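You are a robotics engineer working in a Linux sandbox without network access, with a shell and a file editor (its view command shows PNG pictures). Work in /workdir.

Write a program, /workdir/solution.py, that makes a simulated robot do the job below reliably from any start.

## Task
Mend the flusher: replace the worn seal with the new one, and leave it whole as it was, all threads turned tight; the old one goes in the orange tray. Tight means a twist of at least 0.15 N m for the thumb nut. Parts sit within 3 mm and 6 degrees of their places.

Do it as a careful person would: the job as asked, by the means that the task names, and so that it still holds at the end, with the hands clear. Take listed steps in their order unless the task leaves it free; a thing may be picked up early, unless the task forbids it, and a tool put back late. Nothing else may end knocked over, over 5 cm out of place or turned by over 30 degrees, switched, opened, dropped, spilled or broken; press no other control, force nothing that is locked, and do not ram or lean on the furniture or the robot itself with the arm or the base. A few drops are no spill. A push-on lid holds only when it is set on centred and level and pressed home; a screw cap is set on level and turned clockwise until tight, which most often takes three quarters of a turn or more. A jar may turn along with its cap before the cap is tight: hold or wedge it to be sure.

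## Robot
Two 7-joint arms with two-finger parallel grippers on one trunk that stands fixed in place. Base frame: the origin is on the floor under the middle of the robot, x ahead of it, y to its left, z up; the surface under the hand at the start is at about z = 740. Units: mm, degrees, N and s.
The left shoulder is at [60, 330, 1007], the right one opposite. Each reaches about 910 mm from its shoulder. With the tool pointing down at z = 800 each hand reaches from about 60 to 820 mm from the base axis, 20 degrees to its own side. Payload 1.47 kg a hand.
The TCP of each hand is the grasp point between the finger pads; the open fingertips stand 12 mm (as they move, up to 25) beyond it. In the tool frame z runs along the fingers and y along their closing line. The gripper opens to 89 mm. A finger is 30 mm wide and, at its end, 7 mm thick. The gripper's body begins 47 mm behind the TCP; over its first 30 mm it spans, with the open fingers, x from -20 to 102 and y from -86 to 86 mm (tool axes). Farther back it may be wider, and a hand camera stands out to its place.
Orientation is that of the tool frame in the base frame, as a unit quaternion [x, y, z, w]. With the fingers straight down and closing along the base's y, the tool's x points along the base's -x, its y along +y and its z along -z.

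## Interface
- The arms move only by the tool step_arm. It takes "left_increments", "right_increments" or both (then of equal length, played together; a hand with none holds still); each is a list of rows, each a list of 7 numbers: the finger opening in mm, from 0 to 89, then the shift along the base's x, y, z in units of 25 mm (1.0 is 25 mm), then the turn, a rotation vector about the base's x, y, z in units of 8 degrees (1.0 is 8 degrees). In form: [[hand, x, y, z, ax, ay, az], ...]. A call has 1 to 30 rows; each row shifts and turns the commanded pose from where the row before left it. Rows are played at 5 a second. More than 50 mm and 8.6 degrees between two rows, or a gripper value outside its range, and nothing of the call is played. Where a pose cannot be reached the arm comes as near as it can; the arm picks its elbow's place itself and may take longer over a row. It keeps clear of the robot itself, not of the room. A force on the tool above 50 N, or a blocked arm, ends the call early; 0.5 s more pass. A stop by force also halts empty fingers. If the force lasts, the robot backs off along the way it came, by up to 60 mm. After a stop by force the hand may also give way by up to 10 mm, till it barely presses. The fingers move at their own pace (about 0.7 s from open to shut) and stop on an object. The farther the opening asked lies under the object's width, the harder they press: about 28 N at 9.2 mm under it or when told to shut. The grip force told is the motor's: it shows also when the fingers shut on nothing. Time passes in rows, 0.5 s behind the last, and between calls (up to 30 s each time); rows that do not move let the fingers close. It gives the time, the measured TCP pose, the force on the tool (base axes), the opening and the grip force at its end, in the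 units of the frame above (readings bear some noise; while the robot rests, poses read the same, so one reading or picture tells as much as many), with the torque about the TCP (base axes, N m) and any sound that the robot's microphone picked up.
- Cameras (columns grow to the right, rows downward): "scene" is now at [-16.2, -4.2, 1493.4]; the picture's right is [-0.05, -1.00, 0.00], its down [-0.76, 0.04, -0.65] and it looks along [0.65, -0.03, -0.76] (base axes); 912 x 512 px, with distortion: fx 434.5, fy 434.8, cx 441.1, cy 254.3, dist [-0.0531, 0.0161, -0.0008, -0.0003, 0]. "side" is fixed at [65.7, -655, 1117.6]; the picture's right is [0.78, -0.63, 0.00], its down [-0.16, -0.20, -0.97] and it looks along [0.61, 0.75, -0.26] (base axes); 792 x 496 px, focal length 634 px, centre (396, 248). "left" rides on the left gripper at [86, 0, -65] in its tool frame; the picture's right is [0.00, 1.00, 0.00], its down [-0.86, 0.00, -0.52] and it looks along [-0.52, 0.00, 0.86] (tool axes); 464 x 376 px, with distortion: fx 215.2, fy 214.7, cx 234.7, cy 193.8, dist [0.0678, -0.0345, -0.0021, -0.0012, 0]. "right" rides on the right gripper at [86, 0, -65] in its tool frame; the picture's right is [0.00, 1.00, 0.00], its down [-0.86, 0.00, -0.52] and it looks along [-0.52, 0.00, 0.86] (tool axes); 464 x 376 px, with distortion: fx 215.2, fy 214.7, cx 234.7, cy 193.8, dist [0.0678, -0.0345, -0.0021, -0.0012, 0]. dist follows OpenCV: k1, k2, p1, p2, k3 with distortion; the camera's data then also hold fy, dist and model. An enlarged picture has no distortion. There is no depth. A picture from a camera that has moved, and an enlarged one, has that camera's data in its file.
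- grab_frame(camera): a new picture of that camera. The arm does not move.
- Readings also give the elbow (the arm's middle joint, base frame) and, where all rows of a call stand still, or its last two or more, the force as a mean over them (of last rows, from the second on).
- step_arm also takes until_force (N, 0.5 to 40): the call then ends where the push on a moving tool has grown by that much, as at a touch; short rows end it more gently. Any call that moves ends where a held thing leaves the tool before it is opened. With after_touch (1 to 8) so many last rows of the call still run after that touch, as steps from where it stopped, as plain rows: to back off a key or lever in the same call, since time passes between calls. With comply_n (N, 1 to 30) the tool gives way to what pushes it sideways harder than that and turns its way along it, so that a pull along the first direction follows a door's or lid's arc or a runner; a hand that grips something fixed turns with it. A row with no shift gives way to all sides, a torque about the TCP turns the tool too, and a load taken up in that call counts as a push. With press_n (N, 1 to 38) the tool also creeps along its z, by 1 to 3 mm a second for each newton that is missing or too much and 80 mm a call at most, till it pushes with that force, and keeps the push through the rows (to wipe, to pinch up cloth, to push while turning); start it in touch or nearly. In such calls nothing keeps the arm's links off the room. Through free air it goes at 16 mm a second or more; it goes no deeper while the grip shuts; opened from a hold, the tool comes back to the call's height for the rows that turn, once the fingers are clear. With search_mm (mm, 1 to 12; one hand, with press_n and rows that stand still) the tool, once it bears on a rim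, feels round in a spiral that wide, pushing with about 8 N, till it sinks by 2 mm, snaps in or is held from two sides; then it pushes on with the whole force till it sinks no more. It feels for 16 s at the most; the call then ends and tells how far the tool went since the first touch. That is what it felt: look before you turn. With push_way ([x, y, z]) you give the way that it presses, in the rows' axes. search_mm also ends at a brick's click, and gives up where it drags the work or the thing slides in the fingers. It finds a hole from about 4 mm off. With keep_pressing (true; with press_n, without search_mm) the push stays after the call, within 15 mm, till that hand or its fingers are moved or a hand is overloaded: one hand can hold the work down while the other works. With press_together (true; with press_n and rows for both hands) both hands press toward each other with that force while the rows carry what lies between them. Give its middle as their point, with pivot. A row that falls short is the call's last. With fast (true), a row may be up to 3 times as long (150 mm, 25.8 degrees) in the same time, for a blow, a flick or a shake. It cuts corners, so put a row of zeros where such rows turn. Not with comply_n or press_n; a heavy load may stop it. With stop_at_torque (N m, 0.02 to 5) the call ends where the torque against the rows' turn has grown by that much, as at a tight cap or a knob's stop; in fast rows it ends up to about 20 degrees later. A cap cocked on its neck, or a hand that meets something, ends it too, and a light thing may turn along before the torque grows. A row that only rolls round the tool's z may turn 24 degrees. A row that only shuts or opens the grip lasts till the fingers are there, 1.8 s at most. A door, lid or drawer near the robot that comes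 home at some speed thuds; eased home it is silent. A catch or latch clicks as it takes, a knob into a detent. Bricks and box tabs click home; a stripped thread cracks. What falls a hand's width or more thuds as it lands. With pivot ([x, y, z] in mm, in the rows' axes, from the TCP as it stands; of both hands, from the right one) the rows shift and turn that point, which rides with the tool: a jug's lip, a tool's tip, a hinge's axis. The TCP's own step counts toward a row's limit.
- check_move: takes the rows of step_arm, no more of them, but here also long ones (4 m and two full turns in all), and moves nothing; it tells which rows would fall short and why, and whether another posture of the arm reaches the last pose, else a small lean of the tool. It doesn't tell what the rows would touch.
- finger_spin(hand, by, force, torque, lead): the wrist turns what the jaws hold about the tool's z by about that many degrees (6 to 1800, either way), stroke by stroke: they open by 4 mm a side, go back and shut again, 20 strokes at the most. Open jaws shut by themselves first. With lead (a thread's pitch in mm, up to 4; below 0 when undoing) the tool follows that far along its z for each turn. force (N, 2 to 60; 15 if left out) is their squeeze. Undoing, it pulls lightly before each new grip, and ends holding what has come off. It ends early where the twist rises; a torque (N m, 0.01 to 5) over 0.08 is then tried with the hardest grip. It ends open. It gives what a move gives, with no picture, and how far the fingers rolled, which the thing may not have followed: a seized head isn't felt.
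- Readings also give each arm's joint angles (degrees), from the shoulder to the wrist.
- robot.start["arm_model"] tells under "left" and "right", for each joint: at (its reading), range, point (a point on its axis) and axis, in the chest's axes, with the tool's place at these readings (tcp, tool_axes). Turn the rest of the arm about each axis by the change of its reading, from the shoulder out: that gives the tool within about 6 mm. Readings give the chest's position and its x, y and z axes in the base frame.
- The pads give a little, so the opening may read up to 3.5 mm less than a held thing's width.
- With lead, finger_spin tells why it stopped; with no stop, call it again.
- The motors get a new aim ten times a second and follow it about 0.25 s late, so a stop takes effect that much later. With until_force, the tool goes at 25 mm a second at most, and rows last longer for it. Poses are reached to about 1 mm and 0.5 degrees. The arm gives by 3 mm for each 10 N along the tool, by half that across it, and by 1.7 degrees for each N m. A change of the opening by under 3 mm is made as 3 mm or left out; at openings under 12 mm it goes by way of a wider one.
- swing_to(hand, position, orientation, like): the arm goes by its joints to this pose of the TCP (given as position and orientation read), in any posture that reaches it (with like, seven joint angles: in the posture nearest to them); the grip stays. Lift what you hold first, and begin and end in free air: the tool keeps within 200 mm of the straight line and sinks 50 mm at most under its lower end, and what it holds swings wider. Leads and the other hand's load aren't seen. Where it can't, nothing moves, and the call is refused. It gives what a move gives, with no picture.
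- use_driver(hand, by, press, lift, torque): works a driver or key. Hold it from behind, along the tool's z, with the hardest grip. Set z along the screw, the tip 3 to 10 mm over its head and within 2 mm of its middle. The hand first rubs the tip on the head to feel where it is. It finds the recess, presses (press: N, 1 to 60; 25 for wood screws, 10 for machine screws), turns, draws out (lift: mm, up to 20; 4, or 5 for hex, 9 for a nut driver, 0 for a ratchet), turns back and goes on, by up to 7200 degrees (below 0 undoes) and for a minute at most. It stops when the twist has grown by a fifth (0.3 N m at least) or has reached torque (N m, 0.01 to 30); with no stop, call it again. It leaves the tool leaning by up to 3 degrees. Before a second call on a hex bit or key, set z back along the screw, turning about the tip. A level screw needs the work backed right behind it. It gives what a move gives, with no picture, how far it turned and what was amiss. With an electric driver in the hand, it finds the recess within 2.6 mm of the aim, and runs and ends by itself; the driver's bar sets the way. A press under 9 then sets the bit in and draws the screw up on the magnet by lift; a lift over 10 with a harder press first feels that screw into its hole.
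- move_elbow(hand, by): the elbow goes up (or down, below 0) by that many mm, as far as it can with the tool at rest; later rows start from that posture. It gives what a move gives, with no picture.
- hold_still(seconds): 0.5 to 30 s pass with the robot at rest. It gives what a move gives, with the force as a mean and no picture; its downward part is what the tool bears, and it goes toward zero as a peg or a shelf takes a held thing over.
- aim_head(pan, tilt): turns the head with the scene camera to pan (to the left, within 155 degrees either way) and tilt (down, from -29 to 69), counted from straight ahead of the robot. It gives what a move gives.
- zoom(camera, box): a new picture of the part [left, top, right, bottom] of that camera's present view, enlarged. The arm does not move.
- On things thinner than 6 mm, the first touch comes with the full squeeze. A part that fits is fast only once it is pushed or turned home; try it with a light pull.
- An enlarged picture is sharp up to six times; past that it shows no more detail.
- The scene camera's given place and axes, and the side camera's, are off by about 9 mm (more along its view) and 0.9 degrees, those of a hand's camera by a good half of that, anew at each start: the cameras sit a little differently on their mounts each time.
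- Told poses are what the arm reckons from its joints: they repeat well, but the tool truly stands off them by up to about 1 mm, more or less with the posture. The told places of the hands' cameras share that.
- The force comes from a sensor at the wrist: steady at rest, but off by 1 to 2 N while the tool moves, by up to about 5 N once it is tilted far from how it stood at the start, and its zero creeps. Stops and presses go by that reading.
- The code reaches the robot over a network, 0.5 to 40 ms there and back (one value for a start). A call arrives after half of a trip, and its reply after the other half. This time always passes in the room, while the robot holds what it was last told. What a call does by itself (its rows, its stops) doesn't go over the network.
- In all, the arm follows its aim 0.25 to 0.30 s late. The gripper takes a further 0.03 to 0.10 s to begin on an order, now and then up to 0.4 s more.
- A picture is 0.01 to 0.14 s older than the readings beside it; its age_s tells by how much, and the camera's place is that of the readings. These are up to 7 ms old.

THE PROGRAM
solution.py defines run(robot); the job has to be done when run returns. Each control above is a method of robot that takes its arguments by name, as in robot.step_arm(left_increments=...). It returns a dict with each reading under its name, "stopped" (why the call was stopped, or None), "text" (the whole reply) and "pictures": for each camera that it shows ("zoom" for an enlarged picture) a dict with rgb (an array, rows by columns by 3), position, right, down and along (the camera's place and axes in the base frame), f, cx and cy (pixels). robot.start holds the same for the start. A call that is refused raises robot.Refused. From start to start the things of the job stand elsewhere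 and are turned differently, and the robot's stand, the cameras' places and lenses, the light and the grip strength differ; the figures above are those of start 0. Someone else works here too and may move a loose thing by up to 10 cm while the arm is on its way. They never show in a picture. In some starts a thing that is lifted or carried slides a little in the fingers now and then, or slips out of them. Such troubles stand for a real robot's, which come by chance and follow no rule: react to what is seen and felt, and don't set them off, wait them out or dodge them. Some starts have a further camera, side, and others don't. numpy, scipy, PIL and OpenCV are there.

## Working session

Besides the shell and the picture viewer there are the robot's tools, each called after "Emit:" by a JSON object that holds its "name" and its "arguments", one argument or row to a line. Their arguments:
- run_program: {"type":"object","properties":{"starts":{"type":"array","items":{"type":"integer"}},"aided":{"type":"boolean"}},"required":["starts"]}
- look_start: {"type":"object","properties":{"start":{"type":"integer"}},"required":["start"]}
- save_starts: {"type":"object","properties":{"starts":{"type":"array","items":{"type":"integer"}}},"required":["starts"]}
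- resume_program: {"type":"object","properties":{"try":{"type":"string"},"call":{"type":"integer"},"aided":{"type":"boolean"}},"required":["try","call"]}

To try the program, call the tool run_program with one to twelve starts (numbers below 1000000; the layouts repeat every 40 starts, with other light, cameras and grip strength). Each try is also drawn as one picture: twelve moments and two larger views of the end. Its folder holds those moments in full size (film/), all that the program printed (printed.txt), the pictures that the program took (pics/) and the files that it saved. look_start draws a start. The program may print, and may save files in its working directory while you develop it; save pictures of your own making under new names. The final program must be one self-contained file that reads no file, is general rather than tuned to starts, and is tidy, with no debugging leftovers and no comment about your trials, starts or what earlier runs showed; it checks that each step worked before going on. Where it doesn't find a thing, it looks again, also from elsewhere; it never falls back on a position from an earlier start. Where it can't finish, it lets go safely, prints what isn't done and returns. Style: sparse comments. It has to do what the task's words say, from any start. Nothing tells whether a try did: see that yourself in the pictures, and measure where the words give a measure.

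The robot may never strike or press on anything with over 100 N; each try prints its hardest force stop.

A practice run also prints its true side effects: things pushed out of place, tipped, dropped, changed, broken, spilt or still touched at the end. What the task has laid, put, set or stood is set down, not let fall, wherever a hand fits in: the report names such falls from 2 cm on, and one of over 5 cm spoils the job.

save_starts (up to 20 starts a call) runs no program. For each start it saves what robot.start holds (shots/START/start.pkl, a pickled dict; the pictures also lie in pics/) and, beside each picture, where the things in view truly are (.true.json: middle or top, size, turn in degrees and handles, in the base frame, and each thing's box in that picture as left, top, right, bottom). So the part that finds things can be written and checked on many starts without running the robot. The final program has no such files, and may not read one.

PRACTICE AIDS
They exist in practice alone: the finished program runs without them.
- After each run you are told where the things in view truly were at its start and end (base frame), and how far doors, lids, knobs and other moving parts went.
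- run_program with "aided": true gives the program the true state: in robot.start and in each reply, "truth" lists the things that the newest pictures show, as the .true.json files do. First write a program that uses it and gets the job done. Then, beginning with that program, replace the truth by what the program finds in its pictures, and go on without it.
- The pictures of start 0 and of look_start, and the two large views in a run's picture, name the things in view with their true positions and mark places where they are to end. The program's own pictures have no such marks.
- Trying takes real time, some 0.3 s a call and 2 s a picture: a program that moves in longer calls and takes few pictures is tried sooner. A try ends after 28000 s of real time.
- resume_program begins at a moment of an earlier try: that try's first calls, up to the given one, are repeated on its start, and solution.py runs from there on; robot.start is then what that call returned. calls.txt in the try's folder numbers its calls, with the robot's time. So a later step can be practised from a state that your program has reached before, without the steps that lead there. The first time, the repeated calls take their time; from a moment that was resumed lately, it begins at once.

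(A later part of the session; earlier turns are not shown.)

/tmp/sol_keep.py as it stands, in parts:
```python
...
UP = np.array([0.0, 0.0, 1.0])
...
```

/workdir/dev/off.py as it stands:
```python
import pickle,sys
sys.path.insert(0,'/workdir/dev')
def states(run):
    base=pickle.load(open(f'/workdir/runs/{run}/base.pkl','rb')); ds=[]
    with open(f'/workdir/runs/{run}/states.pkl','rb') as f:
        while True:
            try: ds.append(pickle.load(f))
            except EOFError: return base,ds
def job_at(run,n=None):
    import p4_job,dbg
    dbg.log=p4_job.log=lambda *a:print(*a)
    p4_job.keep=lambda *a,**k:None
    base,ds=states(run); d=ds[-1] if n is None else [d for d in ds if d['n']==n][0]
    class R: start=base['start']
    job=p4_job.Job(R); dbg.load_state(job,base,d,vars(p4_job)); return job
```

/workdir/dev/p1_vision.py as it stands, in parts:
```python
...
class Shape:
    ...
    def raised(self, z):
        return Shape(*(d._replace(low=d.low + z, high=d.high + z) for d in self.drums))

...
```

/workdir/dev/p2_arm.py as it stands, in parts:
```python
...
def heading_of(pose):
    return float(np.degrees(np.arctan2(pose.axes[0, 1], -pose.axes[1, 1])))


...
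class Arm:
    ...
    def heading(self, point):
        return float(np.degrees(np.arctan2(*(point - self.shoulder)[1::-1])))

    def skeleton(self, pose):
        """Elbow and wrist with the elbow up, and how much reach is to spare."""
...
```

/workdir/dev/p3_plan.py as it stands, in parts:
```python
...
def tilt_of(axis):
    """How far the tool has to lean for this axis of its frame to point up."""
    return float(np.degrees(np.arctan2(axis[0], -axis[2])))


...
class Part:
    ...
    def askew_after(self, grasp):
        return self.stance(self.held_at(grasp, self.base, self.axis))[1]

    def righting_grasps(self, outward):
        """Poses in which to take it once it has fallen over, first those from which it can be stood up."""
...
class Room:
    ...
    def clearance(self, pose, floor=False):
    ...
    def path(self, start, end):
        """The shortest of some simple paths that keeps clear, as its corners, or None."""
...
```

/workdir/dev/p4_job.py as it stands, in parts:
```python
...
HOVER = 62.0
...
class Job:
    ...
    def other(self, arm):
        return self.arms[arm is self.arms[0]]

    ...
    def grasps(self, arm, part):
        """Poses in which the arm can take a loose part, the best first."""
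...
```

```bash
cd /workdir/runs; grep -n "HOOK flips" 055_start333/log.txt; awk '/HOOK flips/{f=1} f' 055_start333/log.txt | grep -v "# finger_spin\|  flusher \|  rod \|level " | cut -c1-250 | head -230
```

```text
91:[212 487s] HOOK flips thumb nut
97:[236 531s] HOOK flips float
[212 487s] HOOK flips thumb nut
[221 511s]   spot thumb nut 8 1 (0.59, (0.0), ([ 0.,  0., -1.]), 'err [ 0.3 -0.1  0. ]')
[224 516s]   grip thumb nut 29.2 [ 0.1 -0.1 -0.2]
[229 522s]   hold thumb nut 0.6 [-0.6  0.3 -0. ] | 0.62 [-0.1  0.3 -0.8] [ 3.2 -0.2 -0.1]  true err [-1.  -0.9 11.6]
[232 527s]   down thumb nut 0.0 [ 0.2 -0.1  0. ]
[236 531s]   spot thumb nut 8 1 (0.63, (0.0), ([-0., -0., -1.]), 'err [-0.6 -0.   0.1]')
[236 531s] HOOK flips float
[239 540s]       # move_elbow {'hand': 'right', 'by': 300} | None ['right hand out of reach, approached as far as the arm can: row 1'] [482.3, -469.3, 830.8] 60.5 [ 138.  -31. -156.  163.    4.  -72.  -13.]
[241 541s]   spot float 8 1 (0.8, (0.0), ([ 0.,  0., -1.]), 'err [-0.3 -0.7  0. ] tilt 180')
[244 546s]   grip float 44.0 [ 0.4 -0.3  0. ]
[248 554s]       # step_arm {} | None ['right hand out of reach, approached as far as the arm can: row 3 (row 3: joint 3, 5 at its end (1 is at the shoulder); short by 19.0 mm and 5.0 degrees)'] [383.2, -619.9, 811.0] 44.0 [ 132.  -21. -177.  115. -1
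[248 554s] HOOK trouble the right arm didn't get where it was sent (fell short)
[248 554s] TROUBLE the right arm didn't get where it was sent (fell short)
[248 554s] STEP [] ['float']
[249 554s]       # CHECK right hand would fall short: row 1 (row 1: joint 3, 5 at its end (1 is at the shoulder); short by 123.0 mm and 52.0 degrees; another posture of the arm reaches the last p
[250 554s]       # CHECK right hand would fall short: row 1 (row 1: joint 3, 5 at its end (1 is at the shoulder); short by 117.0 mm and 56.0 degrees; another posture of the arm reaches the last p
[251 554s]       # CHECK right hand would fall short: row 1 (row 1: joint 3, 5 at its end (1 is at the shoulder); short by 129.0 mm and 51.0 degrees; another posture of the arm reaches the last p
[252 554s]       # CHECK right hand would fall short: row 1 (row 1: joint 3, 5 at its end (1 is at the shoulder); short by 70.0 mm and 57.0 degrees; another posture of the arm reaches the last po
[253 554s]       # CHECK right hand would fall short: row 1 (row 1: joint 3, 5 at its end (1 is at the shoulder); short by 154.0 mm and 58.0 degrees; another posture of the arm reaches the last p
[254 554s]       # CHECK right hand would fall short: row 1 (row 1: joint 3, 5 at its end (1 is at the shoulder); short by 112.0 mm and 57.0 degrees; another posture of the arm reaches the last p
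[255 554s]       # CHECK right hand would fall short: row 1, 2 (row 1: joint 3, 5 at its end (1 is at the shoulder); short by 74.0 mm and 20.0 degrees; another posture of the arm reaches the last
[256 554s]       # CHECK right hand would fall short: row 1, 2 (row 1: joint 3, 5 at its end (1 is at the shoulder); short by 78.0 mm and 45.0 degrees; another posture of the arm reaches the last
[257 554s]       # CHECK right hand would fall short: row 1, 2 (row 1: joint 3, 5 at its end (1 is at the shoulder); short by 70.0 mm and 21.0 degrees; another posture of the arm reaches the last
[258 554s]       # CHECK right hand would fall short: row 1, 2 (row 1: joint 3, 5 at its end (1 is at the shoulder); short by 95.0 mm and 22.0 degrees; another posture of the arm reaches the last
[259 554s]       # CHECK right hand would fall short: row 1, 2 (row 1: joint 3, 5 at its end (1 is at the shoulder); short by 116.0 mm and 29.0 degrees; another posture of the arm reaches the las
[261 561s] TROUBLE the float had to be put down where it was
[262 562s] STEP [] []
[263 562s]       # CHECK right hand would fall short: row 1, 2 (row 1: joint 3, 5 at its end (1 is at the shoulder); short by 207.0 mm and 6.0 degrees; another posture of the arm reaches the last
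[266 572s]       # swing_to {'hand': 'right'} | None [] [330.2, -450.6, 1132.4] 88.8 [-41. -34.  11. 120.   6.  94.  -8.]
[270 577s]   spot float 150 1 (0.77, (0.0), ([0., 0., 1.]), 'err [-0.5 -0.2  0. ] tilt 180')
[270 577s] STEP [] []
[275 594s]   spot new seal 8 1 (0.89, (14.0), ([0., 0., 1.]), 'err [-0.4 -0.3  0. ]')
[278 596s]   spot new seal 8 1 (0.87, (14.0), ([0., 0., 1.]), 'err [-0.2 -0.4  0. ]')
[281 602s]   grip new seal 44.5 [ 0.5 -0.3 -0.1]
[282 603s] STEP [] ['new seal']
[286 610s]       # move_elbow {'hand': 'right', 'by': 300} | None ['right hand out of reach, approached as far as the arm can: row 1'] [652.9, -154.8, 920.2] 44.5 [-20.  30.  32.  97.  23.  51. -90.]
[290 611s]   hold new seal 0.72 [-0.4  0.5 -0.2] | 0.79 [-0.4  0.5 -0.2] [ 0.4 -1.9  0.3]  true err [ 0.7 -1.7 -0.1] tilt 2
[295 622s]    on new seal 0.2 [0.2 0.  0.6]
[297 628s] STEP ['new seal'] []
[301 630s] STEP ['new seal'] []
[306 642s]   spot lift tube 8 1 (0.69, (0.0), ([0., 0., 1.]), 'err [ 0.2 -0.8  0. ]')
[309 647s]   grip lift tube 23.5 [0.3 0.  0.1]
[310 648s] STEP ['new seal'] ['lift tube']
[317 654s]   hold lift tube 0.19 [0.3 0.4 0. ] | 0.57 [-0.3  0.6  6.2] [ 0.3 -0.6  0. ] SLID true err [-0.1 -0.8  0.4] tilt 1
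[322 656s]   hold lift tube 0.56 [0.2 0.1 0. ] | 0.56 [-0.   0.1  0.2] [ 0.1 -0.1  0. ]  true err [ 0.7 -0.8  0.1] tilt 1
[327 667s]    on lift tube 0.1 [ 0.5 -0.2  0.4]
[329 672s] STEP ['lift tube'] []
[333 674s] STEP ['lift tube'] []
[339 692s]   spot float 8 14 (0.67, (0.0), ([0., 0., 1.]), 'err [-0.6 -0.4  0. ] tilt 180')
[339 692s]   ends float True 0.85 6.5 0.56 err [-0.6 -0.4] tilt 180
[342 696s]   spot float 8 14 (0.75, (0.0), ([0., 0., 1.]), 'err [-1.   0.1  0. ] tilt 180')
[342 696s]   ends float True 0.99 6.5 0.63 err [-1.   0.1] tilt 180
[345 702s]   grip float 44.0 [ 0.4 -0.4 -0.1]
[346 703s] STEP ['lift tube'] ['float']
[353 716s]   hold float 0.64 [0.8 0.1 0. ] | 0.68 [-0.2  0.1  0.2] [ 3.5 -0.3  4.5]  true err [12.3 -6.8 14.4] tilt 90
[356 722s]   down float -0.3 [-0.1  0.   0.5]
[360 725s]   spot float 8 14 (0.68, (0.0), ([-0.9,  0.4,  0. ]), 'err [-0.6 -0.6 -0.2] tilt 90')
[360 725s]   ends float False 0.57 6.8 0.02 err [12.  -6.8] tilt 90
[360 725s] STEP ['lift tube'] []
[363 732s]   spot float 8 14 (0.66, (-0.0), ([-0.9,  0.4, -0. ]), 'err [-0.4 -0.9 -0.2] tilt 90')
[363 732s]   ends float False 0.67 6.6 0.01 err [12.2 -7. ] tilt 90
[366 738s]   grip float 43.2 [-0.3  0.2  0.2]
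[367 739s] STEP ['lift tube'] ['float']
[371 741s]   hold float 0.71 [0.  0.3 0.1] | 0.7 [-0.2  0.3  0.3] [ 0.6 -0.2  0.8]  true err [13.  -6.6 13.6] tilt 90
[374 746s]   down float -0.5 [-0.2  0.   0.5]
[378 750s]   spot float 8 14 (0.6, (-0.9), ([-0.9,  0.4, -0. ]), 'err [ 0.  -0.7 -0.7] tilt 90')
[378 750s]   ends float False 0.67 6.5 0.01 err [12.6 -6.9] tilt 90
[378 750s] STEP ['lift tube'] []
[381 757s]   spot float 8 14 (0.6, (-0.1), ([-0.9,  0.4, -0. ]), 'err [ 0.6 -0.9 -0.3] tilt 90')
[381 757s]   ends float False 0.67 6.6 0.01 err [13.2 -7.1] tilt 90
[384 763s]   grip float 43.2 [-0.5  0.1  0.1]
[385 764s] STEP ['lift tube'] ['float']
[389 766s]   hold float 0.7 [-0.3  0.6  0.2] | 0.72 [-0.2  0.7  0.1] [-0.2 -0.5 -0.3]  true err [12.4 -6.9 13.4] tilt 90
[392 772s]   down float -0.5 [-0.4 -0.1  0.6]
[396 775s]   spot float 8 14 (0.65, (-0.0), ([-0.9,  0.4, -0. ]), 'err [ 0.  -0.1 -0.2] tilt 90')
[396 775s]   ends float False 0.66 6.6 0.0 err [12.5 -6.4] tilt 90
[396 775s] STEP ['lift tube'] []
[399 782s]   spot float 8 14 (0.64, (0.0), ([-0.9,  0.4,  0. ]), 'err [ 0.   0.1 -0.2] tilt 90')
[399 782s]   ends float False 0.67 6.6 0.01 err [12.5 -6.2] tilt 90
[402 787s]   grip float 44.0 [-0.4  0.1  0. ]
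[403 789s] STEP ['lift tube'] ['float']
[407 790s]   hold float 0.7 [-0.2 -0.   0.2] | 0.7 [-0.3 -0.   0.2] [ 0.3 -0.2  0.4]  true err [12.3 -7.1 13.6] tilt 90
[410 796s]   down float -0.2 [-0.4  0.   0.5]
[414 799s]   spot float 8 14 (0.61, (0.0), ([-0.9,  0.4,  0. ]), 'err [-0.9  0.  -0.2] tilt 90')
[414 799s]   ends float False 0.66 6.5 0.01 err [11.7 -6.1] tilt 90
[414 799s] STEP ['lift tube'] []
[417 806s]   spot float 8 14 (0.66, (0.0), ([-0.9,  0.4,  0. ]), 'err [-0.5 -0.1 -0.2] tilt 90')
[417 806s]   ends float False 0.67 6.6 0.01 err [12.1 -6.3] tilt 90
[420 812s]   grip float 43.2 [-0.3  0.   0.1]
[421 813s] STEP ['lift tube'] ['float']
[425 815s]   hold float 0.69 [ 0.5  0.4 -0. ] | 0.71 [0.5 0.5 0.1] [-0.1 -0.5 -0.2]  true err [12.6 -6.6 13.6] tilt 90
[428 821s]   down float -0.6 [-0.2 -0.1  0.4]
[432 824s]   spot float 8 14 (0.66, (-0.0), ([-0.9,  0.4, -0. ]), 'err [-0.2 -0.4 -0.2] tilt 90')
[432 824s]   ends float False 0.67 6.6 0.01 err [12.4 -6.6] tilt 90
[432 824s] STEP ['lift tube'] []
[435 830s]   spot float 8 14 (0.66, (0.0), ([-0.9,  0.4,  0. ]), 'err [ 0.1 -0.5 -0.2] tilt 90')
[435 830s]   ends float False 0.67 6.6 0.01 err [12.6 -6.7] tilt 90
[438 837s]   grip float 43.2 [-0.3  0.   0.2]
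[439 838s] STEP ['lift tube'] ['float']
[443 840s]   hold float 0.7 [-0.2  0.1  0.2] | 0.71 [-0.2  0.1  0.2] [ 0.1 -0.2  0.1]  true err [12.8 -6.5 13.3] tilt 90
[446 845s]   down float -0.2 [-0.2  0.1  0.2]
[450 849s]   spot float 8 14 (0.65, (-0.0), ([-0.9,  0.4,  0. ]), 'err [-0.1 -0.2 -0.2] tilt 90')
[450 849s]   ends float False 0.66 6.6 0.01 err [12.5 -6.3] tilt 90
[450 849s] STEP ['lift tube'] []
[453 855s]   spot float 8 14 (0.65, (-0.0), ([-0.9,  0.4,  0. ]), 'err [ 0.  -0.1 -0.2] tilt 90')
[453 855s]   ends float False 0.67 6.6 0.01 err [12.6 -6.2] tilt 90
[456 861s]   grip float 44.0 [-0.2 -0.1  0.1]
[457 862s] STEP ['lift tube'] ['float']
[461 864s]   hold float 0.7 [ 0.   0.1 -0.3] | 0.7 [ 0.   0.  -0.3] [0.1 0.3 0.1]  true err [12.5 -6.4 13.4] tilt 90
[464 870s]   down float 0.3 [-0.4  0.   0.3]
[468 873s]   spot float 8 14 (0.66, (0.2), ([-0.9,  0.4, -0. ]), 'err [ 0.  -0.8 -0.1] tilt 90')
[468 873s]   ends float False 0.67 6.6 0.01 err [12.7 -6.9] tilt 90
[468 873s] STEP ['lift tube'] []
[471 880s]   spot float 8 14 (0.64, (0.0), ([-0.9,  0.4,  0. ]), 'err [ 0.1 -0.7 -0.2] tilt 90')
[471 880s]   ends float False 0.67 6.5 0.0 err [12.7 -6.8] tilt 90
[474 886s]   grip float 43.2 [-0.5 -0.2  0.4]
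[475 887s] STEP ['lift tube'] ['float']
[479 889s]   hold float 0.73 [ 0.  -0.1  0. ] | 0.68 [-0.3 -0.1  0.3] [ 0.7 -0.1  1. ]  true err [12.8 -6.4 13.7] tilt 90
[482 894s]   down float -0.4 [-0.3 -0.1  0.2]
[486 898s]   spot float 8 14 (0.63, (0.0), ([-0.9,  0.4,  0. ]), 'err [-0.4 -0.3 -0.2] tilt 90')
[486 898s]   ends float False 0.67 6.5 0.01 err [12.2 -6.5] tilt 90
[486 898s] STEP ['lift tube'] []
[489 904s]   spot float 8 14 (0.65, (0.0), ([-0.9,  0.4,  0. ]), 'err [-0.3 -0.6 -0.2] tilt 90')
[489 904s]   ends float False 0.67 6.6 0.01 err [12.3 -6.7] tilt 90
[492 911s]   grip float 43.5 [-0.3  0.   0.2]
[493 912s] STEP ['lift tube'] ['float']
[497 914s]   hold float 0.74 [ 0.3  0.1 -0.2] | 0.69 [-0.1  0.1 -0. ] [ 0.9 -0.1  1.3]  true err [12.3 -6.5 13.5] tilt 90
[500 919s]   down float -0.5 [-0.2 -0.1  0.4]
[504 923s]   spot float 8 14 (0.65, (0.0), ([-0.9,  0.4,  0. ]), 'err [-0.3 -0.5 -0.2] tilt 90')
[504 923s]   ends float False 0.67 6.5 0.01 err [12.3 -6.6] tilt 90
[504 923s] STEP ['lift tube'] []
[507 930s]   spot float 8 14 (0.65, (-0.0), ([-0.9,  0.4,  0. ]), 'err [-0.6 -0.5 -0.2] tilt 90')
[507 930s]   ends float False 0.67 6.5 0.01 err [11.9 -6.6] tilt 90
[510 936s]   grip float 44.0 [-0.1 -0.1  0.1]
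[511 937s] STEP ['lift tube'] ['float']
[515 938s]   hold float 0.7 [ 0.1  0.1 -0.4] | 0.7 [-0.   0.1 -0.3] [ 0.5 -0.2  0.6]  true err [12.2 -6.2 13.6] tilt 90
[518 944s]   down float -0.2 [-0.1 -0.1  0.5]
[522 948s]   spot float 8 14 (0.66, (0.1), ([-0.9,  0.4, -0. ]), 'err [-0.5 -0.9 -0.2] tilt 90')
[522 948s]   ends float False 0.67 6.6 0.01 err [12. -7.] tilt 90
[522 948s] STEP ['lift tube'] []
[525 954s]   spot float 8 14 (0.65, (0.0), ([-0.9,  0.4,  0. ]), 'err [-0.3 -0.7 -0.2] tilt 90')
[525 954s]   ends float False 0.67 6.5 0.01 err [12.3 -6.8] tilt 90
[528 960s]   grip float 43.2 [ 0.   0.  -0.1]
[529 961s] STEP ['lift tube'] ['float']
[533 963s]   hold float 0.73 [ 0.1 -0.   0.1] | 0.74 [ 0.1 -0.   0.1] [-0.  -0.3 -0. ]  true err [12.7 -6.1 13.5] tilt 90
[536 969s]   down float -0.3 [ 0.  -0.1  0.1]
[540 972s]   spot float 8 14 (0.65, (0.0), ([-0.9,  0.4,  0. ]), 'err [-0.3 -0.  -0.2] tilt 90')
[540 972s]   ends float False 0.67 6.6 0.01 err [12.3 -6.2] tilt 90
[540 972s] STEP ['lift tube'] []
[543 978s]   spot float 8 14 (0.65, (-0.0), ([-0.9,  0.4,  0. ]), 'err [-0.6 -0.2 -0.2] tilt 90')
[543 978s]   ends float False 0.67 6.6 0.01 err [12.  -6.3] tilt 90
[546 984s]   grip float 43.5 [-0.1 -0.2  0. ]
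[547 985s] STEP ['lift tube'] ['float']
[551 987s]   hold float 0.74 [ 0.2  0.2 -0.3] | 0.75 [ 0.3  0.2 -0.3] [-0.2 -0.3 -0.2]  true err [12.1 -6.3 14.2] tilt 90
[554 993s]   down float -0.4 [0.  0.  0.5]
[558 996s]   spot float 8 14 (0.64, (0.0), ([-0.9,  0.4,  0. ]), 'err [-0.3 -0.5 -0.2] tilt 90')
[558 996s]   ends float False 0.67 6.6 0.01 err [12.3 -6.7] tilt 90
[558 996s] STEP ['lift tube'] []
[561 1003s]   spot float 8 14 (0.62, (-0.0), ([-0.9,  0.4,  0. ]), 'err [-0.3 -0.2 -0.2] tilt 90')
[561 1003s]   ends float False 0.67 6.5 0.01 err [12.3 -6.4] tilt 90
[564 1009s]   grip float 43.5 [-0.2 -0.1  0. ]
[565 1010s] STEP ['lift tube'] ['float']
[569 1012s]   hold float 0.72 [ 0.5 -0.1 -0.3] | 0.71 [ 0.2 -0.1 -0.2] [ 0.7 -0.2  1. ]  true err [12.6 -6.9 14.5] tilt 90
[572 1018s]   down float -0.2 [ 0.  -0.2  0.3]
[576 1021s]   spot float 8 14 (0.66, (0.1), ([-0.9,  0.4, -0. ]), 'err [-0.2 -0.5 -0.1] tilt 90')
[576 1021s]   ends float False 0.67 6.6 0.01 err [12.4 -6.6] tilt 90
[576 1021s] STEP ['lift tube'] []
[579 1028s]   spot float 8 14 (0.67, (0.0), ([-0.9,  0.4, -0. ]), 'err [-0.4 -0.7 -0.2] tilt 90')
[579 1028s]   ends float False 0.67 6.5 0.01 err [12.2 -6.9] tilt 90
[582 1034s]   grip float 43.2 [-0.4 -0.3  1.1]
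[583 1035s] STEP ['lift tube'] ['float']
[587 1037s]   hold float 0.72 [0.1 0.2 0. ] | 0.67 [-1.3  0.2  1.1] [-0.2 -0.3 -0.3]  true err [12.4 -6.4 13.9] tilt 90
[590 1042s]   down float -0.4 [ 0.1 -0.2  0.1]
[594 1046s]   spot float 8 14 (0.63, (-0.0), ([-0.9,  0.4,  0. ]), 'err [-0.5 -0.8 -0.2] tilt 90')
[594 1046s]   ends float False 0.67 6.5 0.01 err [12.1 -6.9] tilt 90
[594 1046s] STEP ['lift tube'] []
[597 1052s]   spot float 8 14 (0.65, (0.0), ([-0.9,  0.4,  0. ]), 'err [ 0.1 -0.8 -0.2] tilt 90')
[597 1052s]   ends float False 0.67 6.6 0.01 err [12.7 -6.9] tilt 90
[600 1058s]   grip float 43.5 [-0.1  0.   0.1]
[601 1059s] STEP ['lift tube'] ['float']
[605 1061s]   hold float 0.69 [-0.2 -0.1 -0.4] | 0.72 [-0.1 -0.1 -0.5] [-0.2  0.5 -0.3]  true err [12.3 -7.  14.2] tilt 90
[608 1067s]   down float 0.1 [-0.1  0.   0.4]
[612 1070s]   spot float 8 14 (0.64, (0.0), ([-0.9,  0.4,  0. ]), 'err [-0.7 -0.1 -0.2] tilt 90')
[612 1070s]   ends float False 0.67 6.5 0.01 err [11.9 -6.1] tilt 90
[612 1070s] STEP ['lift tube'] []
[615 1077s]   spot float 8 14 (0.65, (-0.0), ([-0.9,  0.4,  0. ]), 'err [-0.4 -0.4 -0.2] tilt 90')
[615 1077s]   ends float False 0.67 6.5 0.01 err [12.2 -6.4] tilt 90
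[618 1083s]   grip float 44.0 [-0.3 -0.1  0.6]
[619 1084s] STEP ['lift tube'] ['float']
[623 1086s]   hold float 0.7 [ 0.2  0.1 -0.3] | 0.7 [ 0.3  0.1 -0.3] [-0.  -0.1 -0.1]  true err [13.2 -6.4 13.7] tilt 90
[626 1092s]   down float -0.3 [-0.1  0.1  0.3]
[630 1095s]   spot float 8 14 (0.66, (-0.0), ([-0.9,  0.4, -0. ]), 'err [ 0.4 -0.3 -0.3] tilt 90')
[630 1095s]   ends float False 0.67 6.6 0.01 err [13.  -6.4] tilt 90
[630 1095s] STEP ['lift tube'] []
[633 1101s]   spot float 8 14 (0.67, (0.0), ([-0.9,  0.4, -0. ]), 'err [ 0.2 -0.2 -0.2] tilt 90')
[633 1101s]   ends float False 0.67 6.6 0.01 err [12.8 -6.3] tilt 90
[636 1107s]   grip float 43.2 [-0.3 -0.2  0. ]
[637 1108s] STEP ['lift tube'] ['float']
[641 1110s]   hold float 0.74 [0.2 0.3 0.1] | 0.75 [0.2 0.3 0.2] [-0.1 -0.2 -0.1]  true err [12.9 -7.3 14.2] tilt 90
[644 1116s]   down float -0.5 [ 0.  -0.1  0.4]
[648 1119s]   spot float 8 14 (0.61, (-0.0), ([-0.9,  0.4, -0. ]), 'err [ 0.3 -0.1 -0.3] tilt 90')
[648 1119s]   ends float False 0.67 6.5 0.01 err [12.9 -6.3] tilt 90
[648 1119s] STEP ['lift tube'] []
[651 1125s]   spot float 8 14 (0.6, (-0.9), ([-0.9,  0.4, -0. ]), 'err [-0.2  0.1 -0.7] tilt 90')
[651 1125s]   ends float False 0.67 6.5 0.01 err [12.4 -6. ] tilt 90
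[654 1131s]   grip float 43.2 [-0.2 -0.2  0.1]
[655 1132s] STEP ['lift tube'] ['float']
[659 1134s]   hold float 0.64 [-0.5  0.1  0.3] | 0.65 [-0.4  0.1  0.3] [-0.4  0.  -0.5]  true err [12.3 -6.2 13.1] tilt 88
[662 1140s]   down float -0.4 [-0.1 -0.2  0.1]
[666 1143s]   spot float 8 14 (0.61, (-0.9), ([-0.9,  0.4, -0. ]), 'err [-0.1 -0.8 -0.7] tilt 90')
[666 1143s]   ends float False 0.65 6.5 0.01 err [12.4 -7. ] tilt 90
[666 1143s] STEP ['lift tube'] []
[669 1149s]   spot float 8 14 (0.62, (-0.2), ([-0.9,  0.4, -0. ]), 'err [ 0.6 -1.1 -0.4] tilt 90')
[669 1149s]   ends float False 0.67 6.6 0.01 err [13.2 -7.2] tilt 90
[672 1156s]   grip float 43.2 [ 0.  -0.2 -0.1]
[673 1157s] STEP ['lift tube'] ['float']
[677 1159s]   hold float 0.7 [-0.3  0.1  0.4] | 0.69 [-0.6  0.1  0.6] [0.5 0.3 0.6]  true err [13.  -7.1 13.7] tilt 90
[680 1164s]   down float -0.6 [-0.1 -0.4  0.5]
[684 1168s]   spot float 8 14 (0.55, (-0.1), ([-0.9,  0.4, -0. ]), 'err [ 0.7 -0.8 -0.3] tilt 90')
[684 1168s]   ends float False 0.66 6.6 0.01 err [13.3 -6.8] tilt 90
[684 1168s] STEP ['lift tube'] []
[687 1174s]   spot float 8 14 (0.58, (-0.9), ([-0.9,  0.4, -0. ]), 'err [-0.1 -0.1 -0.7] tilt 90')
[687 1174s]   ends float False 0.67 6.4 0.01 err [12.5 -6.2] tilt 90
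[690 1180s]   grip float 43.2 [-0.1 -0.3 -0.2]
[691 1181s] STEP ['lift tube'] ['float']
[693 1182s]       # step_arm {} | stopped in row 1 (right hand): the held thing left the tool; the commanded pose is now the measured one [] [467.7, -529.2, 810.1] 32.5 [-32.  37.   7.  92.  -4.  86.   2.]
[693 1182s] TROUBLE the float isn't in the hand
[693 1182s] STEP ['lift tube'] []
[696 1184s]   spot float 150 1 (0.95, (0.0), ([0., 0., 1.]), 'err [-0.2 -0.5  0. ]')
[696 1184s] STEP ['lift tube'] []
```

```bash
cd /workdir/dev; cat > t20.py <<'EOF'
import off,p4_job,numpy as np
from p4_job import *
np.set_printoptions(precision=1,suppress=True,linewidth=200)
job=off.job_at('055_start330',316)
arm=job.arm; print(job.bounds, arm.aim.place, heading_of(arm.aim), tilt_of(UP@arm.aim.axes), arm.heading(arm.aim.place), arm.skeleton(arm.aim))
room=job.room(arm,others_pose=job.other(arm).told)
for z in range(0,340,20): print(z, round(room.clearance(raised(arm.aim,z),True),1), arm.skeleton(raised(arm.aim,z))[2])
job=off.job_at('055_start333',360)
arm=job.arm; part=job.float; print(job.bounds, part.base, part.axis, arm.aim.place, heading_of(arm.aim), tilt_of(UP@arm.aim.axes), arm.heading(arm.aim.place))
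for g in job.grasps(arm,part):
    print(g.place, round(heading_of(g)), round(tilt_of(UP@g.axes)), part.askew_after(g), job.room(arm).path(arm.aim,raised(g,HOVER)) is not None, arm.skeleton(g)[2], arm.skeleton(raised(g,HOVER))[2])
print('all')
room=job.room(arm,[part],part.width+16)
for g in part.righting_grasps(arm.heading(part.base)):
    print(g.place, round(heading_of(g)), round(tilt_of(UP@g.axes)), part.askew_after(g), [round(room.clearance(raised(g,z))) for z in (0,31,62)], arm.skeleton(g)[2], arm.skeleton(raised(g,HOVER))[2])
EOF
PYTHONPATH=.:$PYTHONPATH python3 t20.py; grep -n "^\(34[0-9]\|35[0-9]\|36[0-9]\) " ../runs/055_start333/trace.txt | cut -c1-220
```

```text
survey right at [699.1 -95.4 740. ] at [ 745.9 -519.7  754. ] at [687.4 124.4 744. ] None
[[ 320. -760.]
 [ 940.  400.]] [ 463.4 -546.7  839.7] -28.136734014244997 54.636897352999746 -28.215746661643145 (array([ 189.8, -400.3, 1265.5]), array([ 247.1, -431.2,  920.5]), 82.93007577172278)
0 40.0 82.93007577172278
20 23.8 82.93007577172278
40 -17.3 82.93007577172278
60 -24.5 82.93007577172278
80 -19.0 82.93007577172278
100 -11.3 82.93007577172278
120 -1.5 82.93007577172278
140 10.0 82.93007577172278
160 22.8 82.93007577172278
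180 36.8 82.93007577172278
200 40.0 82.93007577172278
220 40.0 82.93007577172278
240 40.0 82.93007577172278
260 40.0 82.93007577172278
280 40.0 82.93007577172278
300 40.0 82.93007577172278
320 40.0 82.93007577172278
survey right at [ 656.5 -116.3  740. ] at [ 698.8 -523.4  754. ] at [655.  110.2 744. ] None
[[ 320. -780.]
 [ 940.  420.]] [ 484.  -532.8  761.8] [-0.9  0.4  0. ] [ 483.9 -536.6  835.3] -26.00005378943702 -34.918341380899186 -25.967785543092948
[ 458.1 -520.1  777.7] -26 55 0 False 65.40188933086273 65.40188933086273
[ 456.1 -519.1  776.7] -26 60 0 False 57.203947122577176 57.203947122577176
[ 469.1 -525.5  779.9] -26 -35 90 True 115.87605659263863 110.14785350740192
[ 470.8 -526.3  779.7] -26 -39 90 True 97.15714377862946 92.32230128407309
[ 467.8 -524.9  775.6] -26 0 90 True 246.0697790104133 246.0697790104133
[ 462.5 -522.3  779.3] -26 -20 90 True 188.83761111435916 180.6800864100162
all
[ 458.1 -520.1  777.7] -26 55 0 [40, 40, 40] 65.40188933086273 65.40188933086273
[ 456.1 -519.1  776.7] -26 60 0 [40, 40, 40] 57.203947122577176 57.203947122577176
[ 469.1 -525.5  779.9] -26 -35 90 [30, 40, 40] 115.87605659263863 110.14785350740192
[ 470.8 -526.3  779.7] -26 -39 90 [24, 40, 40] 97.15714377862946 92.32230128407309
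[ 467.8 -524.9  775.6] -26 0 90 [18, 28, 40] 246.0697790104133 246.0697790104133
[ 473.2 -527.5  779.3] -26 20 90 [-59, -55, -44] 172.1943047090648 172.1943047090648
[ 462.5 -522.3  779.3] -26 -20 90 [40, 40, 40] 188.83761111435916 180.6800864100162
[ 465.3 -523.6  779.8] -26 38 90 [-64, -71, -68] 107.39341701008789 107.39341701008789
262:340 694.9 step_arm right n7 g60 d[-8.1  7.3 -1.8] p[364.3, -618.0, 831.3] F[0.5, -0.5, 0.0] T[0.08, 0.01, 0.02] w59.5 j[-51.  22.   7. 169.   1. -65.  -3.] None []
263:341 695.9 hold_still right n1 g0 d[0 0 0] p[364.3, -617.8, 831.2] F[0.5, -0.2, 0.2] T[0.08, 0.03, 0.01] w59.5 j[-51.  22.   7. 168.   1. -65.  -3.] None []
264:343 697.8 step_arm right n1 g60 d[-0.3  0.5  0. ] p[364.4, -617.9, 831.3] F[0.5, -0.3, 0.2] T[0.09, 0.03, 0.01] w59.5 j[-51.  22.   7. 168.   1. -65.  -3.] None []
265:344 701.0 step_arm right n13 g60 d[ -0.1   0.1 -61.6] p[363.5, -617.6, 769.7] F[0.5, -0.4, 0.1] T[0.09, 0.02, 0.03] w59.5 j[-50.  41.   6. 162.   0. -78.  -4.] None []
266:345 701.9 step_arm right n1 g32 d[0. 0. 0.] p[363.4, -617.8, 770.0] F[0.4, -0.4, -0.1] T[0.07, -0.01, 0.03] w44.0 j[-49.  41.   6. 162.   1. -77.  -4.] None []
267:346 703.1 step_arm right n3 g32 d[ 0.  0. 30.] p[363.7, -617.8, 799.7] F[0.6, -0.4, 0.0] T[0.08, 0.02, 0.01] w44.0 j[-49.  32.   6. 165.   1. -72.  -4.] None []
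268:348 705.6 step_arm right n4 g32 d[ 0.  0. 90.] p[364.5, -618.1, 890.4] F[0.4, -0.3, 0.1] T[0.09, 0.02, 0.02] w44.0 j[-50.   0.   6. 173.  -0. -48.  -0.] None []
269:349 708.1 step_arm right n6 g32 d[60.1 40.4 58.1] p[423.7, -577.8, 948.0] F[0.4, -0.2, -0.2] T[0.06, 0.01, 0.02] w44.0 j[-52. -12.  18. 135.  -0.  46.   1.] None []
270:350 709.9 step_arm right n6 g32 d[ 60.3  40.4 -50. ] p[484.4, -537.2, 898.4] F[-0.1, 0.1, -0.2] T[0.01, -0.08, 0.0] w44.0 j[-41.  36.  21.  80.  -9. 101.   7.] None []
271:351 715.0 step_arm right n19 g32 d[ -0.    0.  -90.1] p[484.5, -537.2, 810.0] F[-0.3, 0.1, -0.1] T[0.01, -0.1, 0.0] w44.0 j[-40.  42.  19.  86. -10.  89.   8.] None []
272:352 716.0 hold_still right n1 g0 d[0 0 0] p[484.5, -537.3, 810.0] F[-0.3, 0.1, -0.1] T[0.01, -0.1, 0.0] w44.0 j[-40.  42.  19.  86. -10.  89.   8.] None []
273:354 717.1 step_arm right n1 g32 d[-0.7  0.7 -6.4] p[484.2, -536.4, 803.7] F[-0.3, -0.1, 0.2] T[0.03, -0.11, -0.01] w44.0 j[-40.  43.  19.  86. -10.  89.   7.] None []
274:355 718.4 step_arm right n4 g32 d[ -0.1  -0.1 -17. ] p[484.1, -536.6, 785.8] F[-0.4, 0.1, 0.0] T[0.01, -0.11, 0.0] w44.0 j[-40.  44.  18.  86. -11.  87.   8.] None []
275:356 721.6 step_arm right n23 g32 d[  0.   0. -27.] p[484.3, -536.6, 773.3] F[-0.1, 0.0, 0.5] T[0.03, -0.1, 0.0] w44.0 j[-40.  46.  18.  86. -11.  86.   8.] stopped in row 13 (right hand): the force on the tool change
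276:357 722.5 step_arm right n1 g58 d[0. 0. 0.] p[484.2, -536.5, 773.3] F[-0.3, 0.0, 0.1] T[0.02, -0.1, 0.0] w58.0 j[-40.  45.  18.  87. -11.  86.   8.] None []
277:358 724.1 step_arm right n5 g58 d[ 0.  0. 62.] p[483.9, -536.6, 835.3] F[-0.4, -0.1, 0.0] T[0.04, -0.1, -0.02] w58.0 j[-40.  40.  18.  85.  -9.  92.   7.] None []
278:359 725.1 hold_still right n1 g0 d[0 0 0] p[484.0, -536.5, 835.2] F[-0.3, 0.0, 0.1] T[0.03, -0.11, -0.01] w58.0 j[-40.  40.  18.  85.  -9.  92.   7.] None []
279:361 730.7 step_arm right n1 g60 d[-14.8  11.1   6.6] p[468.2, -525.1, 841.5] F[-0.1, 0.4, 0.4] T[-0.03, -0.09, 0.03] w60.8 j[-41.  36.  19.  91.  -8.  91.   7.] None []
280:362 731.7 hold_still right n1 g0 d[0 0 0] p[469.1, -525.1, 841.8] F[-0.3, 0.0, 0.1] T[0.02, -0.11, -0.01] w60.8 j[-41.  36.  19.  91.  -8.  91.   7.] None []
281:364 733.6 step_arm right n1 g60 d[ 0.3 -0.4  0. ] p[469.1, -525.1, 841.8] F[-0.3, 0.0, 0.2] T[0.02, -0.11, -0.01] w60.8 j[-41.  36.  19.  91.  -8.  91.   7.] None []
282:365 736.8 step_arm right n13 g60 d[  0.   -0.2 -61.9] p[469.3, -525.6, 779.3] F[-0.3, 0.1, 0.2] T[0.01, -0.11, 0.0] w60.8 j[-40.  41.  17.  92. -10.  84.   7.] None []
283:366 737.7 step_arm right n1 g32 d[0. 0. 0.] p[469.3, -525.6, 779.2] F[-0.3, 0.2, 0.2] T[0.0, -0.1, 0.01] w43.2 j[-40.  41.  17.  92. -10.  84.   7.] None []
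284:367 738.9 step_arm right n3 g32 d[ 0.  0. 30.] p[469.6, -525.5, 808.9] F[-0.6, 0.2, 0.0] T[-0.01, -0.13, 0.0] w43.2 j[-40.  38.  18.  92.  -9.  87.   7.] None []
285:369 739.7 step_arm right n1 g32 d[-1.7 -3.2  4.8] p[467.6, -529.1, 814.0] F[-0.4, 0.1, 0.3] T[0.0, -0.13, 0.0] w43.2 j[-40.  38.  18.  92.  -9.  88.   6.] None []
```

```bash
cd /workdir/runs; awk '/\[696 /{f=1} f' 055_start333/log.txt | grep -v "# finger_spin\|  flusher \|  rod \|level " | cut -c1-330 | head -120
```

```text
[696 1184s]   spot float 150 1 (0.95, (0.0), ([0., 0., 1.]), 'err [-0.2 -0.5  0. ]')
[696 1184s] STEP ['lift tube'] []
[700 1192s]   spot float 8 14 (0.77, (0.0), ([0., 0., 1.]), 'err [-0.5 -0.6  0. ]')
[700 1192s]   ends float True 0.85 6.3 0.02 err [-0.5 -0.6]
[703 1198s]   grip float 43.5 [ 0.4 -0.3 -0.3]
[704 1200s] STEP ['lift tube'] ['float']
[711 1207s]   hold float 0.68 [ 0.1  0.3 -0. ] | 0.69 [ 0.1  0.3 -0.1] [-0.   0.1  0. ]  true err [-0.  -0.7 -0.5]
[718 1219s]    on float -0.1 [ 0.6 -0.1  0.2]
[720 1224s] STEP ['float'] []
[724 1225s] STEP ['float'] []
[728 1229s]   spot valve cage 8 1 (0.8, (0.0), ([0., 0., 1.]), 'err [ 0.1 -0.7  0.5]')
[731 1234s]   grip valve cage 57.2 [ 0.5 -0.4  0.1]
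[732 1235s] STEP ['float'] ['valve cage']
[738 1240s]   hold valve cage 0.7 [0.3 0.2 0.2] | 0.73 [0.3 0.3 0.3] [-0.2 -0.2  0. ]  true err [-0.2 -0.6 -0.5]
[747 1256s]    on valve cage 0.0 [ 0.4 -0.2  0.2]
[749 1261s] STEP ['valve cage'] []
[753 1263s] STEP ['valve cage'] []
[759 1280s]   spot thumb nut 8 1 (0.62, (0.0), ([-0., -0., -1.]), 'err [-1.  -0.   0.1]')
[762 1285s]   grip thumb nut 28.8 [ 0.3 -0.6  0.5]
[763 1286s] STEP ['valve cage'] ['thumb nut']
[768 1292s]   hold thumb nut 0.61 [ 0.1  0.4 -0. ] | 0.75 [-3.   0.2  3.4] [2.  0.3 2.7] SLID true err [ 0.9 -1.3  5.7] tilt 90
[771 1297s]   down thumb nut 2.4 [-0.2 -0.2  0.3]
[775 1300s]   spot thumb nut 8 1 (0.59, (-0.0), ([-0.9,  0.5,  0. ]), 'err [ 0.7 -0.9  0.6] tilt 90')
[775 1300s] STEP ['valve cage'] []
[779 1309s]   spot thumb nut 8 1 (0.56, (0.1), ([-0.9,  0.5, -0. ]), 'err [-0.7 -0.2  0.3] tilt 90')
[782 1315s]   grip thumb nut 30.0 [ 0.5 -0.3  0.6]
[783 1316s] STEP ['valve cage'] ['thumb nut']
[788 1322s]   hold thumb nut 0.59 [ 2.3  0.2 -1.4] | 0.67 [ 2.2  0.4 -1.2] [ 0.1 -1.5 -0. ]  true err [ 1.7 -1.6  0.4] tilt 178
[791 1326s]   down thumb nut 6.0 [-0.2 -0.3  0.5]
[795 1330s]   spot thumb nut 8 1 (0.63, (0.0), ([0., 0., 1.]), 'err [ 0.3 -0.6  0. ] tilt 180')
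[795 1330s] STEP ['valve cage'] []
[798 1333s]   spot thumb nut 8 1 (0.58, (0.0), ([0., 0., 1.]), 'err [-0.2 -0.2  0. ] tilt 180')
[801 1338s]   grip thumb nut 30.0 [ 0.3 -0.4  0.1]
[802 1339s] STEP ['valve cage'] ['thumb nut']
[809 1347s]   hold thumb nut 0.56 [-0.2  0.3 -0. ] | 0.56 [-0.3  0.3  0. ] [ 0.1 -0.  -0. ]  true err [-0.  -0.8  0.2] tilt 180
[815 1358s] TROUBLE the thumb nut slides past its thread, so it is upside down
[815 1358s] STEP ['valve cage'] ['thumb nut']
[821 1368s]   hold thumb nut 0.5 [ 0.1  0.1 -0. ] | 0.53 [-0.1  0.2  0.5] [-1.6 -2.  -0.1]  true err [-0.4 -0.9 12.3] tilt 180
[824 1374s]   down thumb nut 0.1 [ 0.3 -0.4  0.2]
[828 1378s]   spot thumb nut 8 14 (0.59, (0.0), ([0., 0., 1.]), 'err [-0.3 -0.7  0. ] tilt 180')
[828 1378s]   ends thumb nut True 0.87 7.7 0.82 err [-0.3 -0.7] tilt 180
[828 1378s] STEP ['valve cage'] []
[831 1388s]       # move_elbow {'hand': 'right', 'by': 300} | None ['right hand out of reach, approached as far as the arm can: row 1'] [439.6, -564.3, 829.9] 46.0 [-59.  26.  29. 164.   7. -62. -14.]
[833 1388s]   spot thumb nut 8 14 (0.68, (0.0), ([ 0.,  0., -1.]), 'err [-1.  -0.3  0. ] tilt 180')
[833 1388s]   ends thumb nut True 0.99 7.4 0.7 err [-1.  -0.3] tilt 180
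[836 1395s]   grip thumb nut 30.0 [ 0.5 -0.5  0.1]
[837 1396s] STEP ['valve cage'] ['thumb nut']
[842 1402s]   hold thumb nut 0.32 [ 3.1 -0.2 -1.8] | 0.71 [-2.5 -0.2  4.3] [ 7.  -0.9  8.2] SLID true err [ 0.6 -1.7  5.9] tilt 91
[845 1410s]   down thumb nut -2.7 [ 0.5 -0.5  0.2]
[849 1414s]   spot thumb nut 8 14 (0.54, (0.0), ([0., 0., 1.]), 'err [-1.2  0.2  0. ] tilt 180')
[849 1414s]   ends thumb nut True 1.0 7.0 0.56 err [-1.2  0.2] tilt 180
[849 1414s] STEP ['valve cage'] []
[852 1416s]   spot thumb nut 8 14 (0.64, (0.0), ([ 0.,  0., -1.]), 'err [-1.2  0.2  0. ] tilt 180')
[852 1416s]   ends thumb nut True 0.99 7.4 0.74 err [-1.2  0.2] tilt 180
[855 1423s]   grip thumb nut 28.8 [ 0.4 -0.7  0.3]
[856 1424s] STEP ['valve cage'] ['thumb nut']
[860 1431s]       # move_elbow {'hand': 'right', 'by': 300} | None ['right hand out of reach, approached as far as the arm can: row 1'] [468.7, -581.1, 801.2] 28.8 [-43.  44.  16.  84.  -9.  89.   6.]
[862 1432s]   hold thumb nut 0.49 [ 0.3  0.3 -0.1] | 0.72 [-3.   0.1  3.1] [ 8.7 -1.3  9.8] SLID true err [ 0.9 -1.5  5.2] tilt 90
[865 1439s]   down thumb nut -1.9 [ 0.4 -0.3  0.1]
[869 1443s]   spot thumb nut 8 14 (0.65, (0.0), ([ 0.,  0., -1.]), 'err [-0.3  0.2  0.3] tilt 180')
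[869 1443s]   ends thumb nut True 1.0 7.1 0.71 err [-0.3  0.1] tilt 180
[869 1443s] STEP ['valve cage'] []
[874 1456s]   spot thumb nut 8 14 (0.6, (0.0), ([0., 0., 1.]), 'err [-0.4 -0.5  0. ] tilt 180')
[874 1456s]   ends thumb nut True 0.99 7.4 0.77 err [-0.4 -0.5] tilt 180
[877 1462s]   grip thumb nut 28.8 [ 0.7 -0.4 -0.2]
[878 1463s] STEP ['valve cage'] ['thumb nut']
[881 1468s]       # move_elbow {'hand': 'right', 'by': 300} | None ['right hand out of reach, approached as far as the arm can: row 1'] [347.3, -716.0, 801.4] 28.5 [ -49.   34.  -11.   98. -164.  -40.  142.]
[882 1470s]       # step_arm {} | None ['right hand out of reach, approached as far as the arm can: row 6 (row 6: joint 6 at its end (1 is at the shoulder); short by 16.0 mm and 4.0 degrees)'] [440.1, -612.4, 801.4] 28.5 [ -31.   75.  -18.   36. -166.  -95.  170.]
[882 1470s] TROUBLE the right arm didn't get where it was sent (fell short)
[882 1470s] STEP ['valve cage'] ['thumb nut']
[883 1470s]       # CHECK right hand would fall short: row 1 (row 1: joint 6 at its end (1 is at the shoulder); short by 42.0 mm and 10.0 degrees; another posture of the arm reaches the last pose)
[884 1470s]       # CHECK right hand would fall short: row 1 (row 1: joint 5, 6, 7 at its end (1 is at the shoulder); short by 32.0 mm and 12.0 degrees; another posture of the arm reaches the last
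[885 1470s]       # CHECK right hand would fall short: row 1 (row 1: joint 5, 6, 7 at its end (1 is at the shoulder); short by 86.0 mm and 14.0 degrees; another posture of the arm reaches the last
[886 1470s]       # CHECK right hand would fall short: row 1 (row 1: joint 5, 6, 7 at its end (1 is at the shoulder); short by 87.0 mm and 12.0 degrees; another posture of the arm reaches the last
[887 1470s]       # CHECK right hand would fall short: row 1 (row 1: joint 5, 6, 7 at its end (1 is at the shoulder); short by 68.0 mm and 10.0 degrees; another posture of the arm reaches the last
[888 1470s]       # CHECK right hand would fall short: row 1 (row 1: joint 5, 6, 7 at its end (1 is at the shoulder); short by 95.0 mm and 18.0 degrees; another posture of the arm reaches the last
[889 1470s]       # CHECK right hand would fall short: row 1 (row 1: joint 5, 6, 7 at its end (1 is at the shoulder); short by 24.0 mm and 9.0 degrees; another posture of the arm reaches the last 
[890 1470s]       # CHECK right hand would fall short: row 1 (row 1: joint 6 at its end (1 is at the shoulder); short by 85.0 mm and 14.0 degrees; another posture of the arm reaches the last pose)
[893 1473s]       # move_elbow {'hand': 'right', 'by': 300} | None ['right hand out of reach, approached as far as the arm can: row 1'] [428.7, -540.7, 801.4] 28.5 [ -26.   69.  -11.   52. -172.  -95.  175.]
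[895 1474s]   hold thumb nut 0.52 [-0.5 -0.2  0.3] | 0.71 [-3.  -0.1  3.1] [ 1.6 -0.4  2.2] SLID true err [ 1.5 -1.8  5.5] tilt 90
[896 1476s]       # step_arm {} | None ['right hand out of reach, approached as far as the arm can: row 1 (row 1: joint 6, 7 at its end (1 is at the shoulder); short by 8.0 mm and 3.0 degrees)'] [427.6, -541.7, 801.7] 28.5 [ -26.   68.  -11.   52. -172.  -94.  175.]
[896 1476s] TROUBLE the right arm didn't get where it was sent (fell short)
[896 1476s] Traceback (most recent call last):
  File "solution.py", line 1819, in run
    job.work()
    ~~~~~~~~^^
  File "solution.py", line 1778, in work
    if not self.step():
           ~~~~~~~~~^^
  File "solution.py", line 1747, in step
    self.park(holder, holder)
    ~~~~~~~~~^^^^^^^^^^^^^^^^
  File "solution.py", line 1610, in park
    self.set_down(arm, place)
    ~~~~~~~~~~~~~^^^^^^^^^^^^
  File "solution.py", line 1629, in set_down
    arm.move(raised(pose, 30), 20.0)
    ~~~~~~~~^^^^^^^^^^^^^^^^^^^^^^^^
  File "solution.py", line 711, in move
    raise Trouble(f"the {self.side} arm didn't get where it was sent ({self.stopped})")
<run_path>.Trouble: the right arm didn't get where it was sent (fell short)

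[897 1476s]       # CHECK right hand would fall short: row 1 (row 1: joint 6, 7 at its end (1 is at the shoulder); short by 61.0 mm and 4.0 degrees; another posture of the arm reaches the last pos
[898 1476s]       # CHECK right hand would fall short: row 1 (row 1: joint 6, 7 at its end (1 is at the shoulder); short by 106.0 mm and 9.0 degrees; another posture of the arm reaches the last po
[899 1476s]       # CHECK right hand would fall short: row 1 (row 1: joint 6, 7 at its end (1 is at the shoulder); short by 62.0 mm and 14.0 degrees; another posture of the arm reaches the last po
[900 1476s]       # CHECK right hand would fall short: row 1 (row 1: joint 5, 6, 7 at its end (1 is at the shoulder); short by 157.0 mm and 5.0 degrees; another posture of the arm reaches the last
[901 1476s]       # CHECK right hand would fall short: row 1 (row 1: joint 6, 7 at its end (1 is at the shoulder); short by 118.0 mm and 5.0 degrees; another posture of the arm reaches the last po
[902 1476s]       # CHECK right hand would fall short: row 1 (row 1: joint 6, 7 at its end (1 is at the shoulder); short by 104.0 mm and 16.0 degrees; another posture of the arm reaches the last p
[903 1476s]       # CHECK right hand would fall short: row 1 (row 1: joint 6, 7 at its end (1 is at the shoulder); short by 63.0 mm and 8.0 degrees; another posture of the arm reaches the last pos
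[904 1476s]       # CHECK right hand would fall short: row 1 (row 1: joint 6, 7 at its end (1 is at the shoulder); short by 145.0 mm and 30.0 degrees; another posture of the arm reaches the last p
[905 1476s]       # CHECK right hand would fall short: row 1 (row 1: joint 6, 7 at its end (1 is at the shoulder); short by 6.0 mm and 3.0 degrees; another posture of the arm reaches the last pose
[906 1476s]       # CHECK right hand would fall short: row 1 (row 1: joint 5, 6, 7 at its end (1 is at the shoulder); short by 191.0 mm and 17.0 degrees; another posture of the arm reaches the las
[907 1476s]       # CHECK right hand would fall short: row 1 (row 1: joint 5, 6, 7 at its end (1 is at the shoulder); short by 305.0 mm and 116.0 degrees; another posture of the arm reaches the la
[908 1476s]       # CHECK right hand would fall short: row 1 (row 1: joint 6, 7 at its end (1 is at the shoulder); short by 76.0 mm and 7.0 degrees; another posture of the arm reaches the last pos
[909 1476s]       # CHECK right hand would fall short: row 1 (row 1: joint 5, 6, 7 at its end (1 is at the shoulder); short by 184.0 mm and 49.0 degrees; another posture of the arm reaches the las
[910 1476s]       # CHECK right hand would fall short: row 1 (row 1: joint 6, 7 at its end (1 is at the shoulder); short by 156.0 mm and 94.0 degrees; another posture of the arm reaches the last p
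[911 1476s]       # CHECK right hand would fall short: row 1 (row 1: joint 5, 6, 7 at its end (1 is at the shoulder); short by 189.0 mm and 54.0 degrees; another posture of the arm reaches the las
[912 1476s]       # CHECK right hand would fall short: row 1 (row 1: joint 6, 7 at its end (1 is at the shoulder); short by 186.0 mm and 88.0 degrees; another posture of the arm reaches the last p
[916 1485s]       # CHECK right hand would fall short: row 1, 2 (row 1: joint 5, 6, 7 at its end (1 is at the shoulder); short by 267.0 mm and 6.0 degrees; another posture of the arm reaches the l
[919 1492s]       # swing_to {'hand': 'right'} | None [] [329.4, -449.6, 1131.9] 44.8 [-41. -34.  11. 120.   6.  94.  -7.]
```

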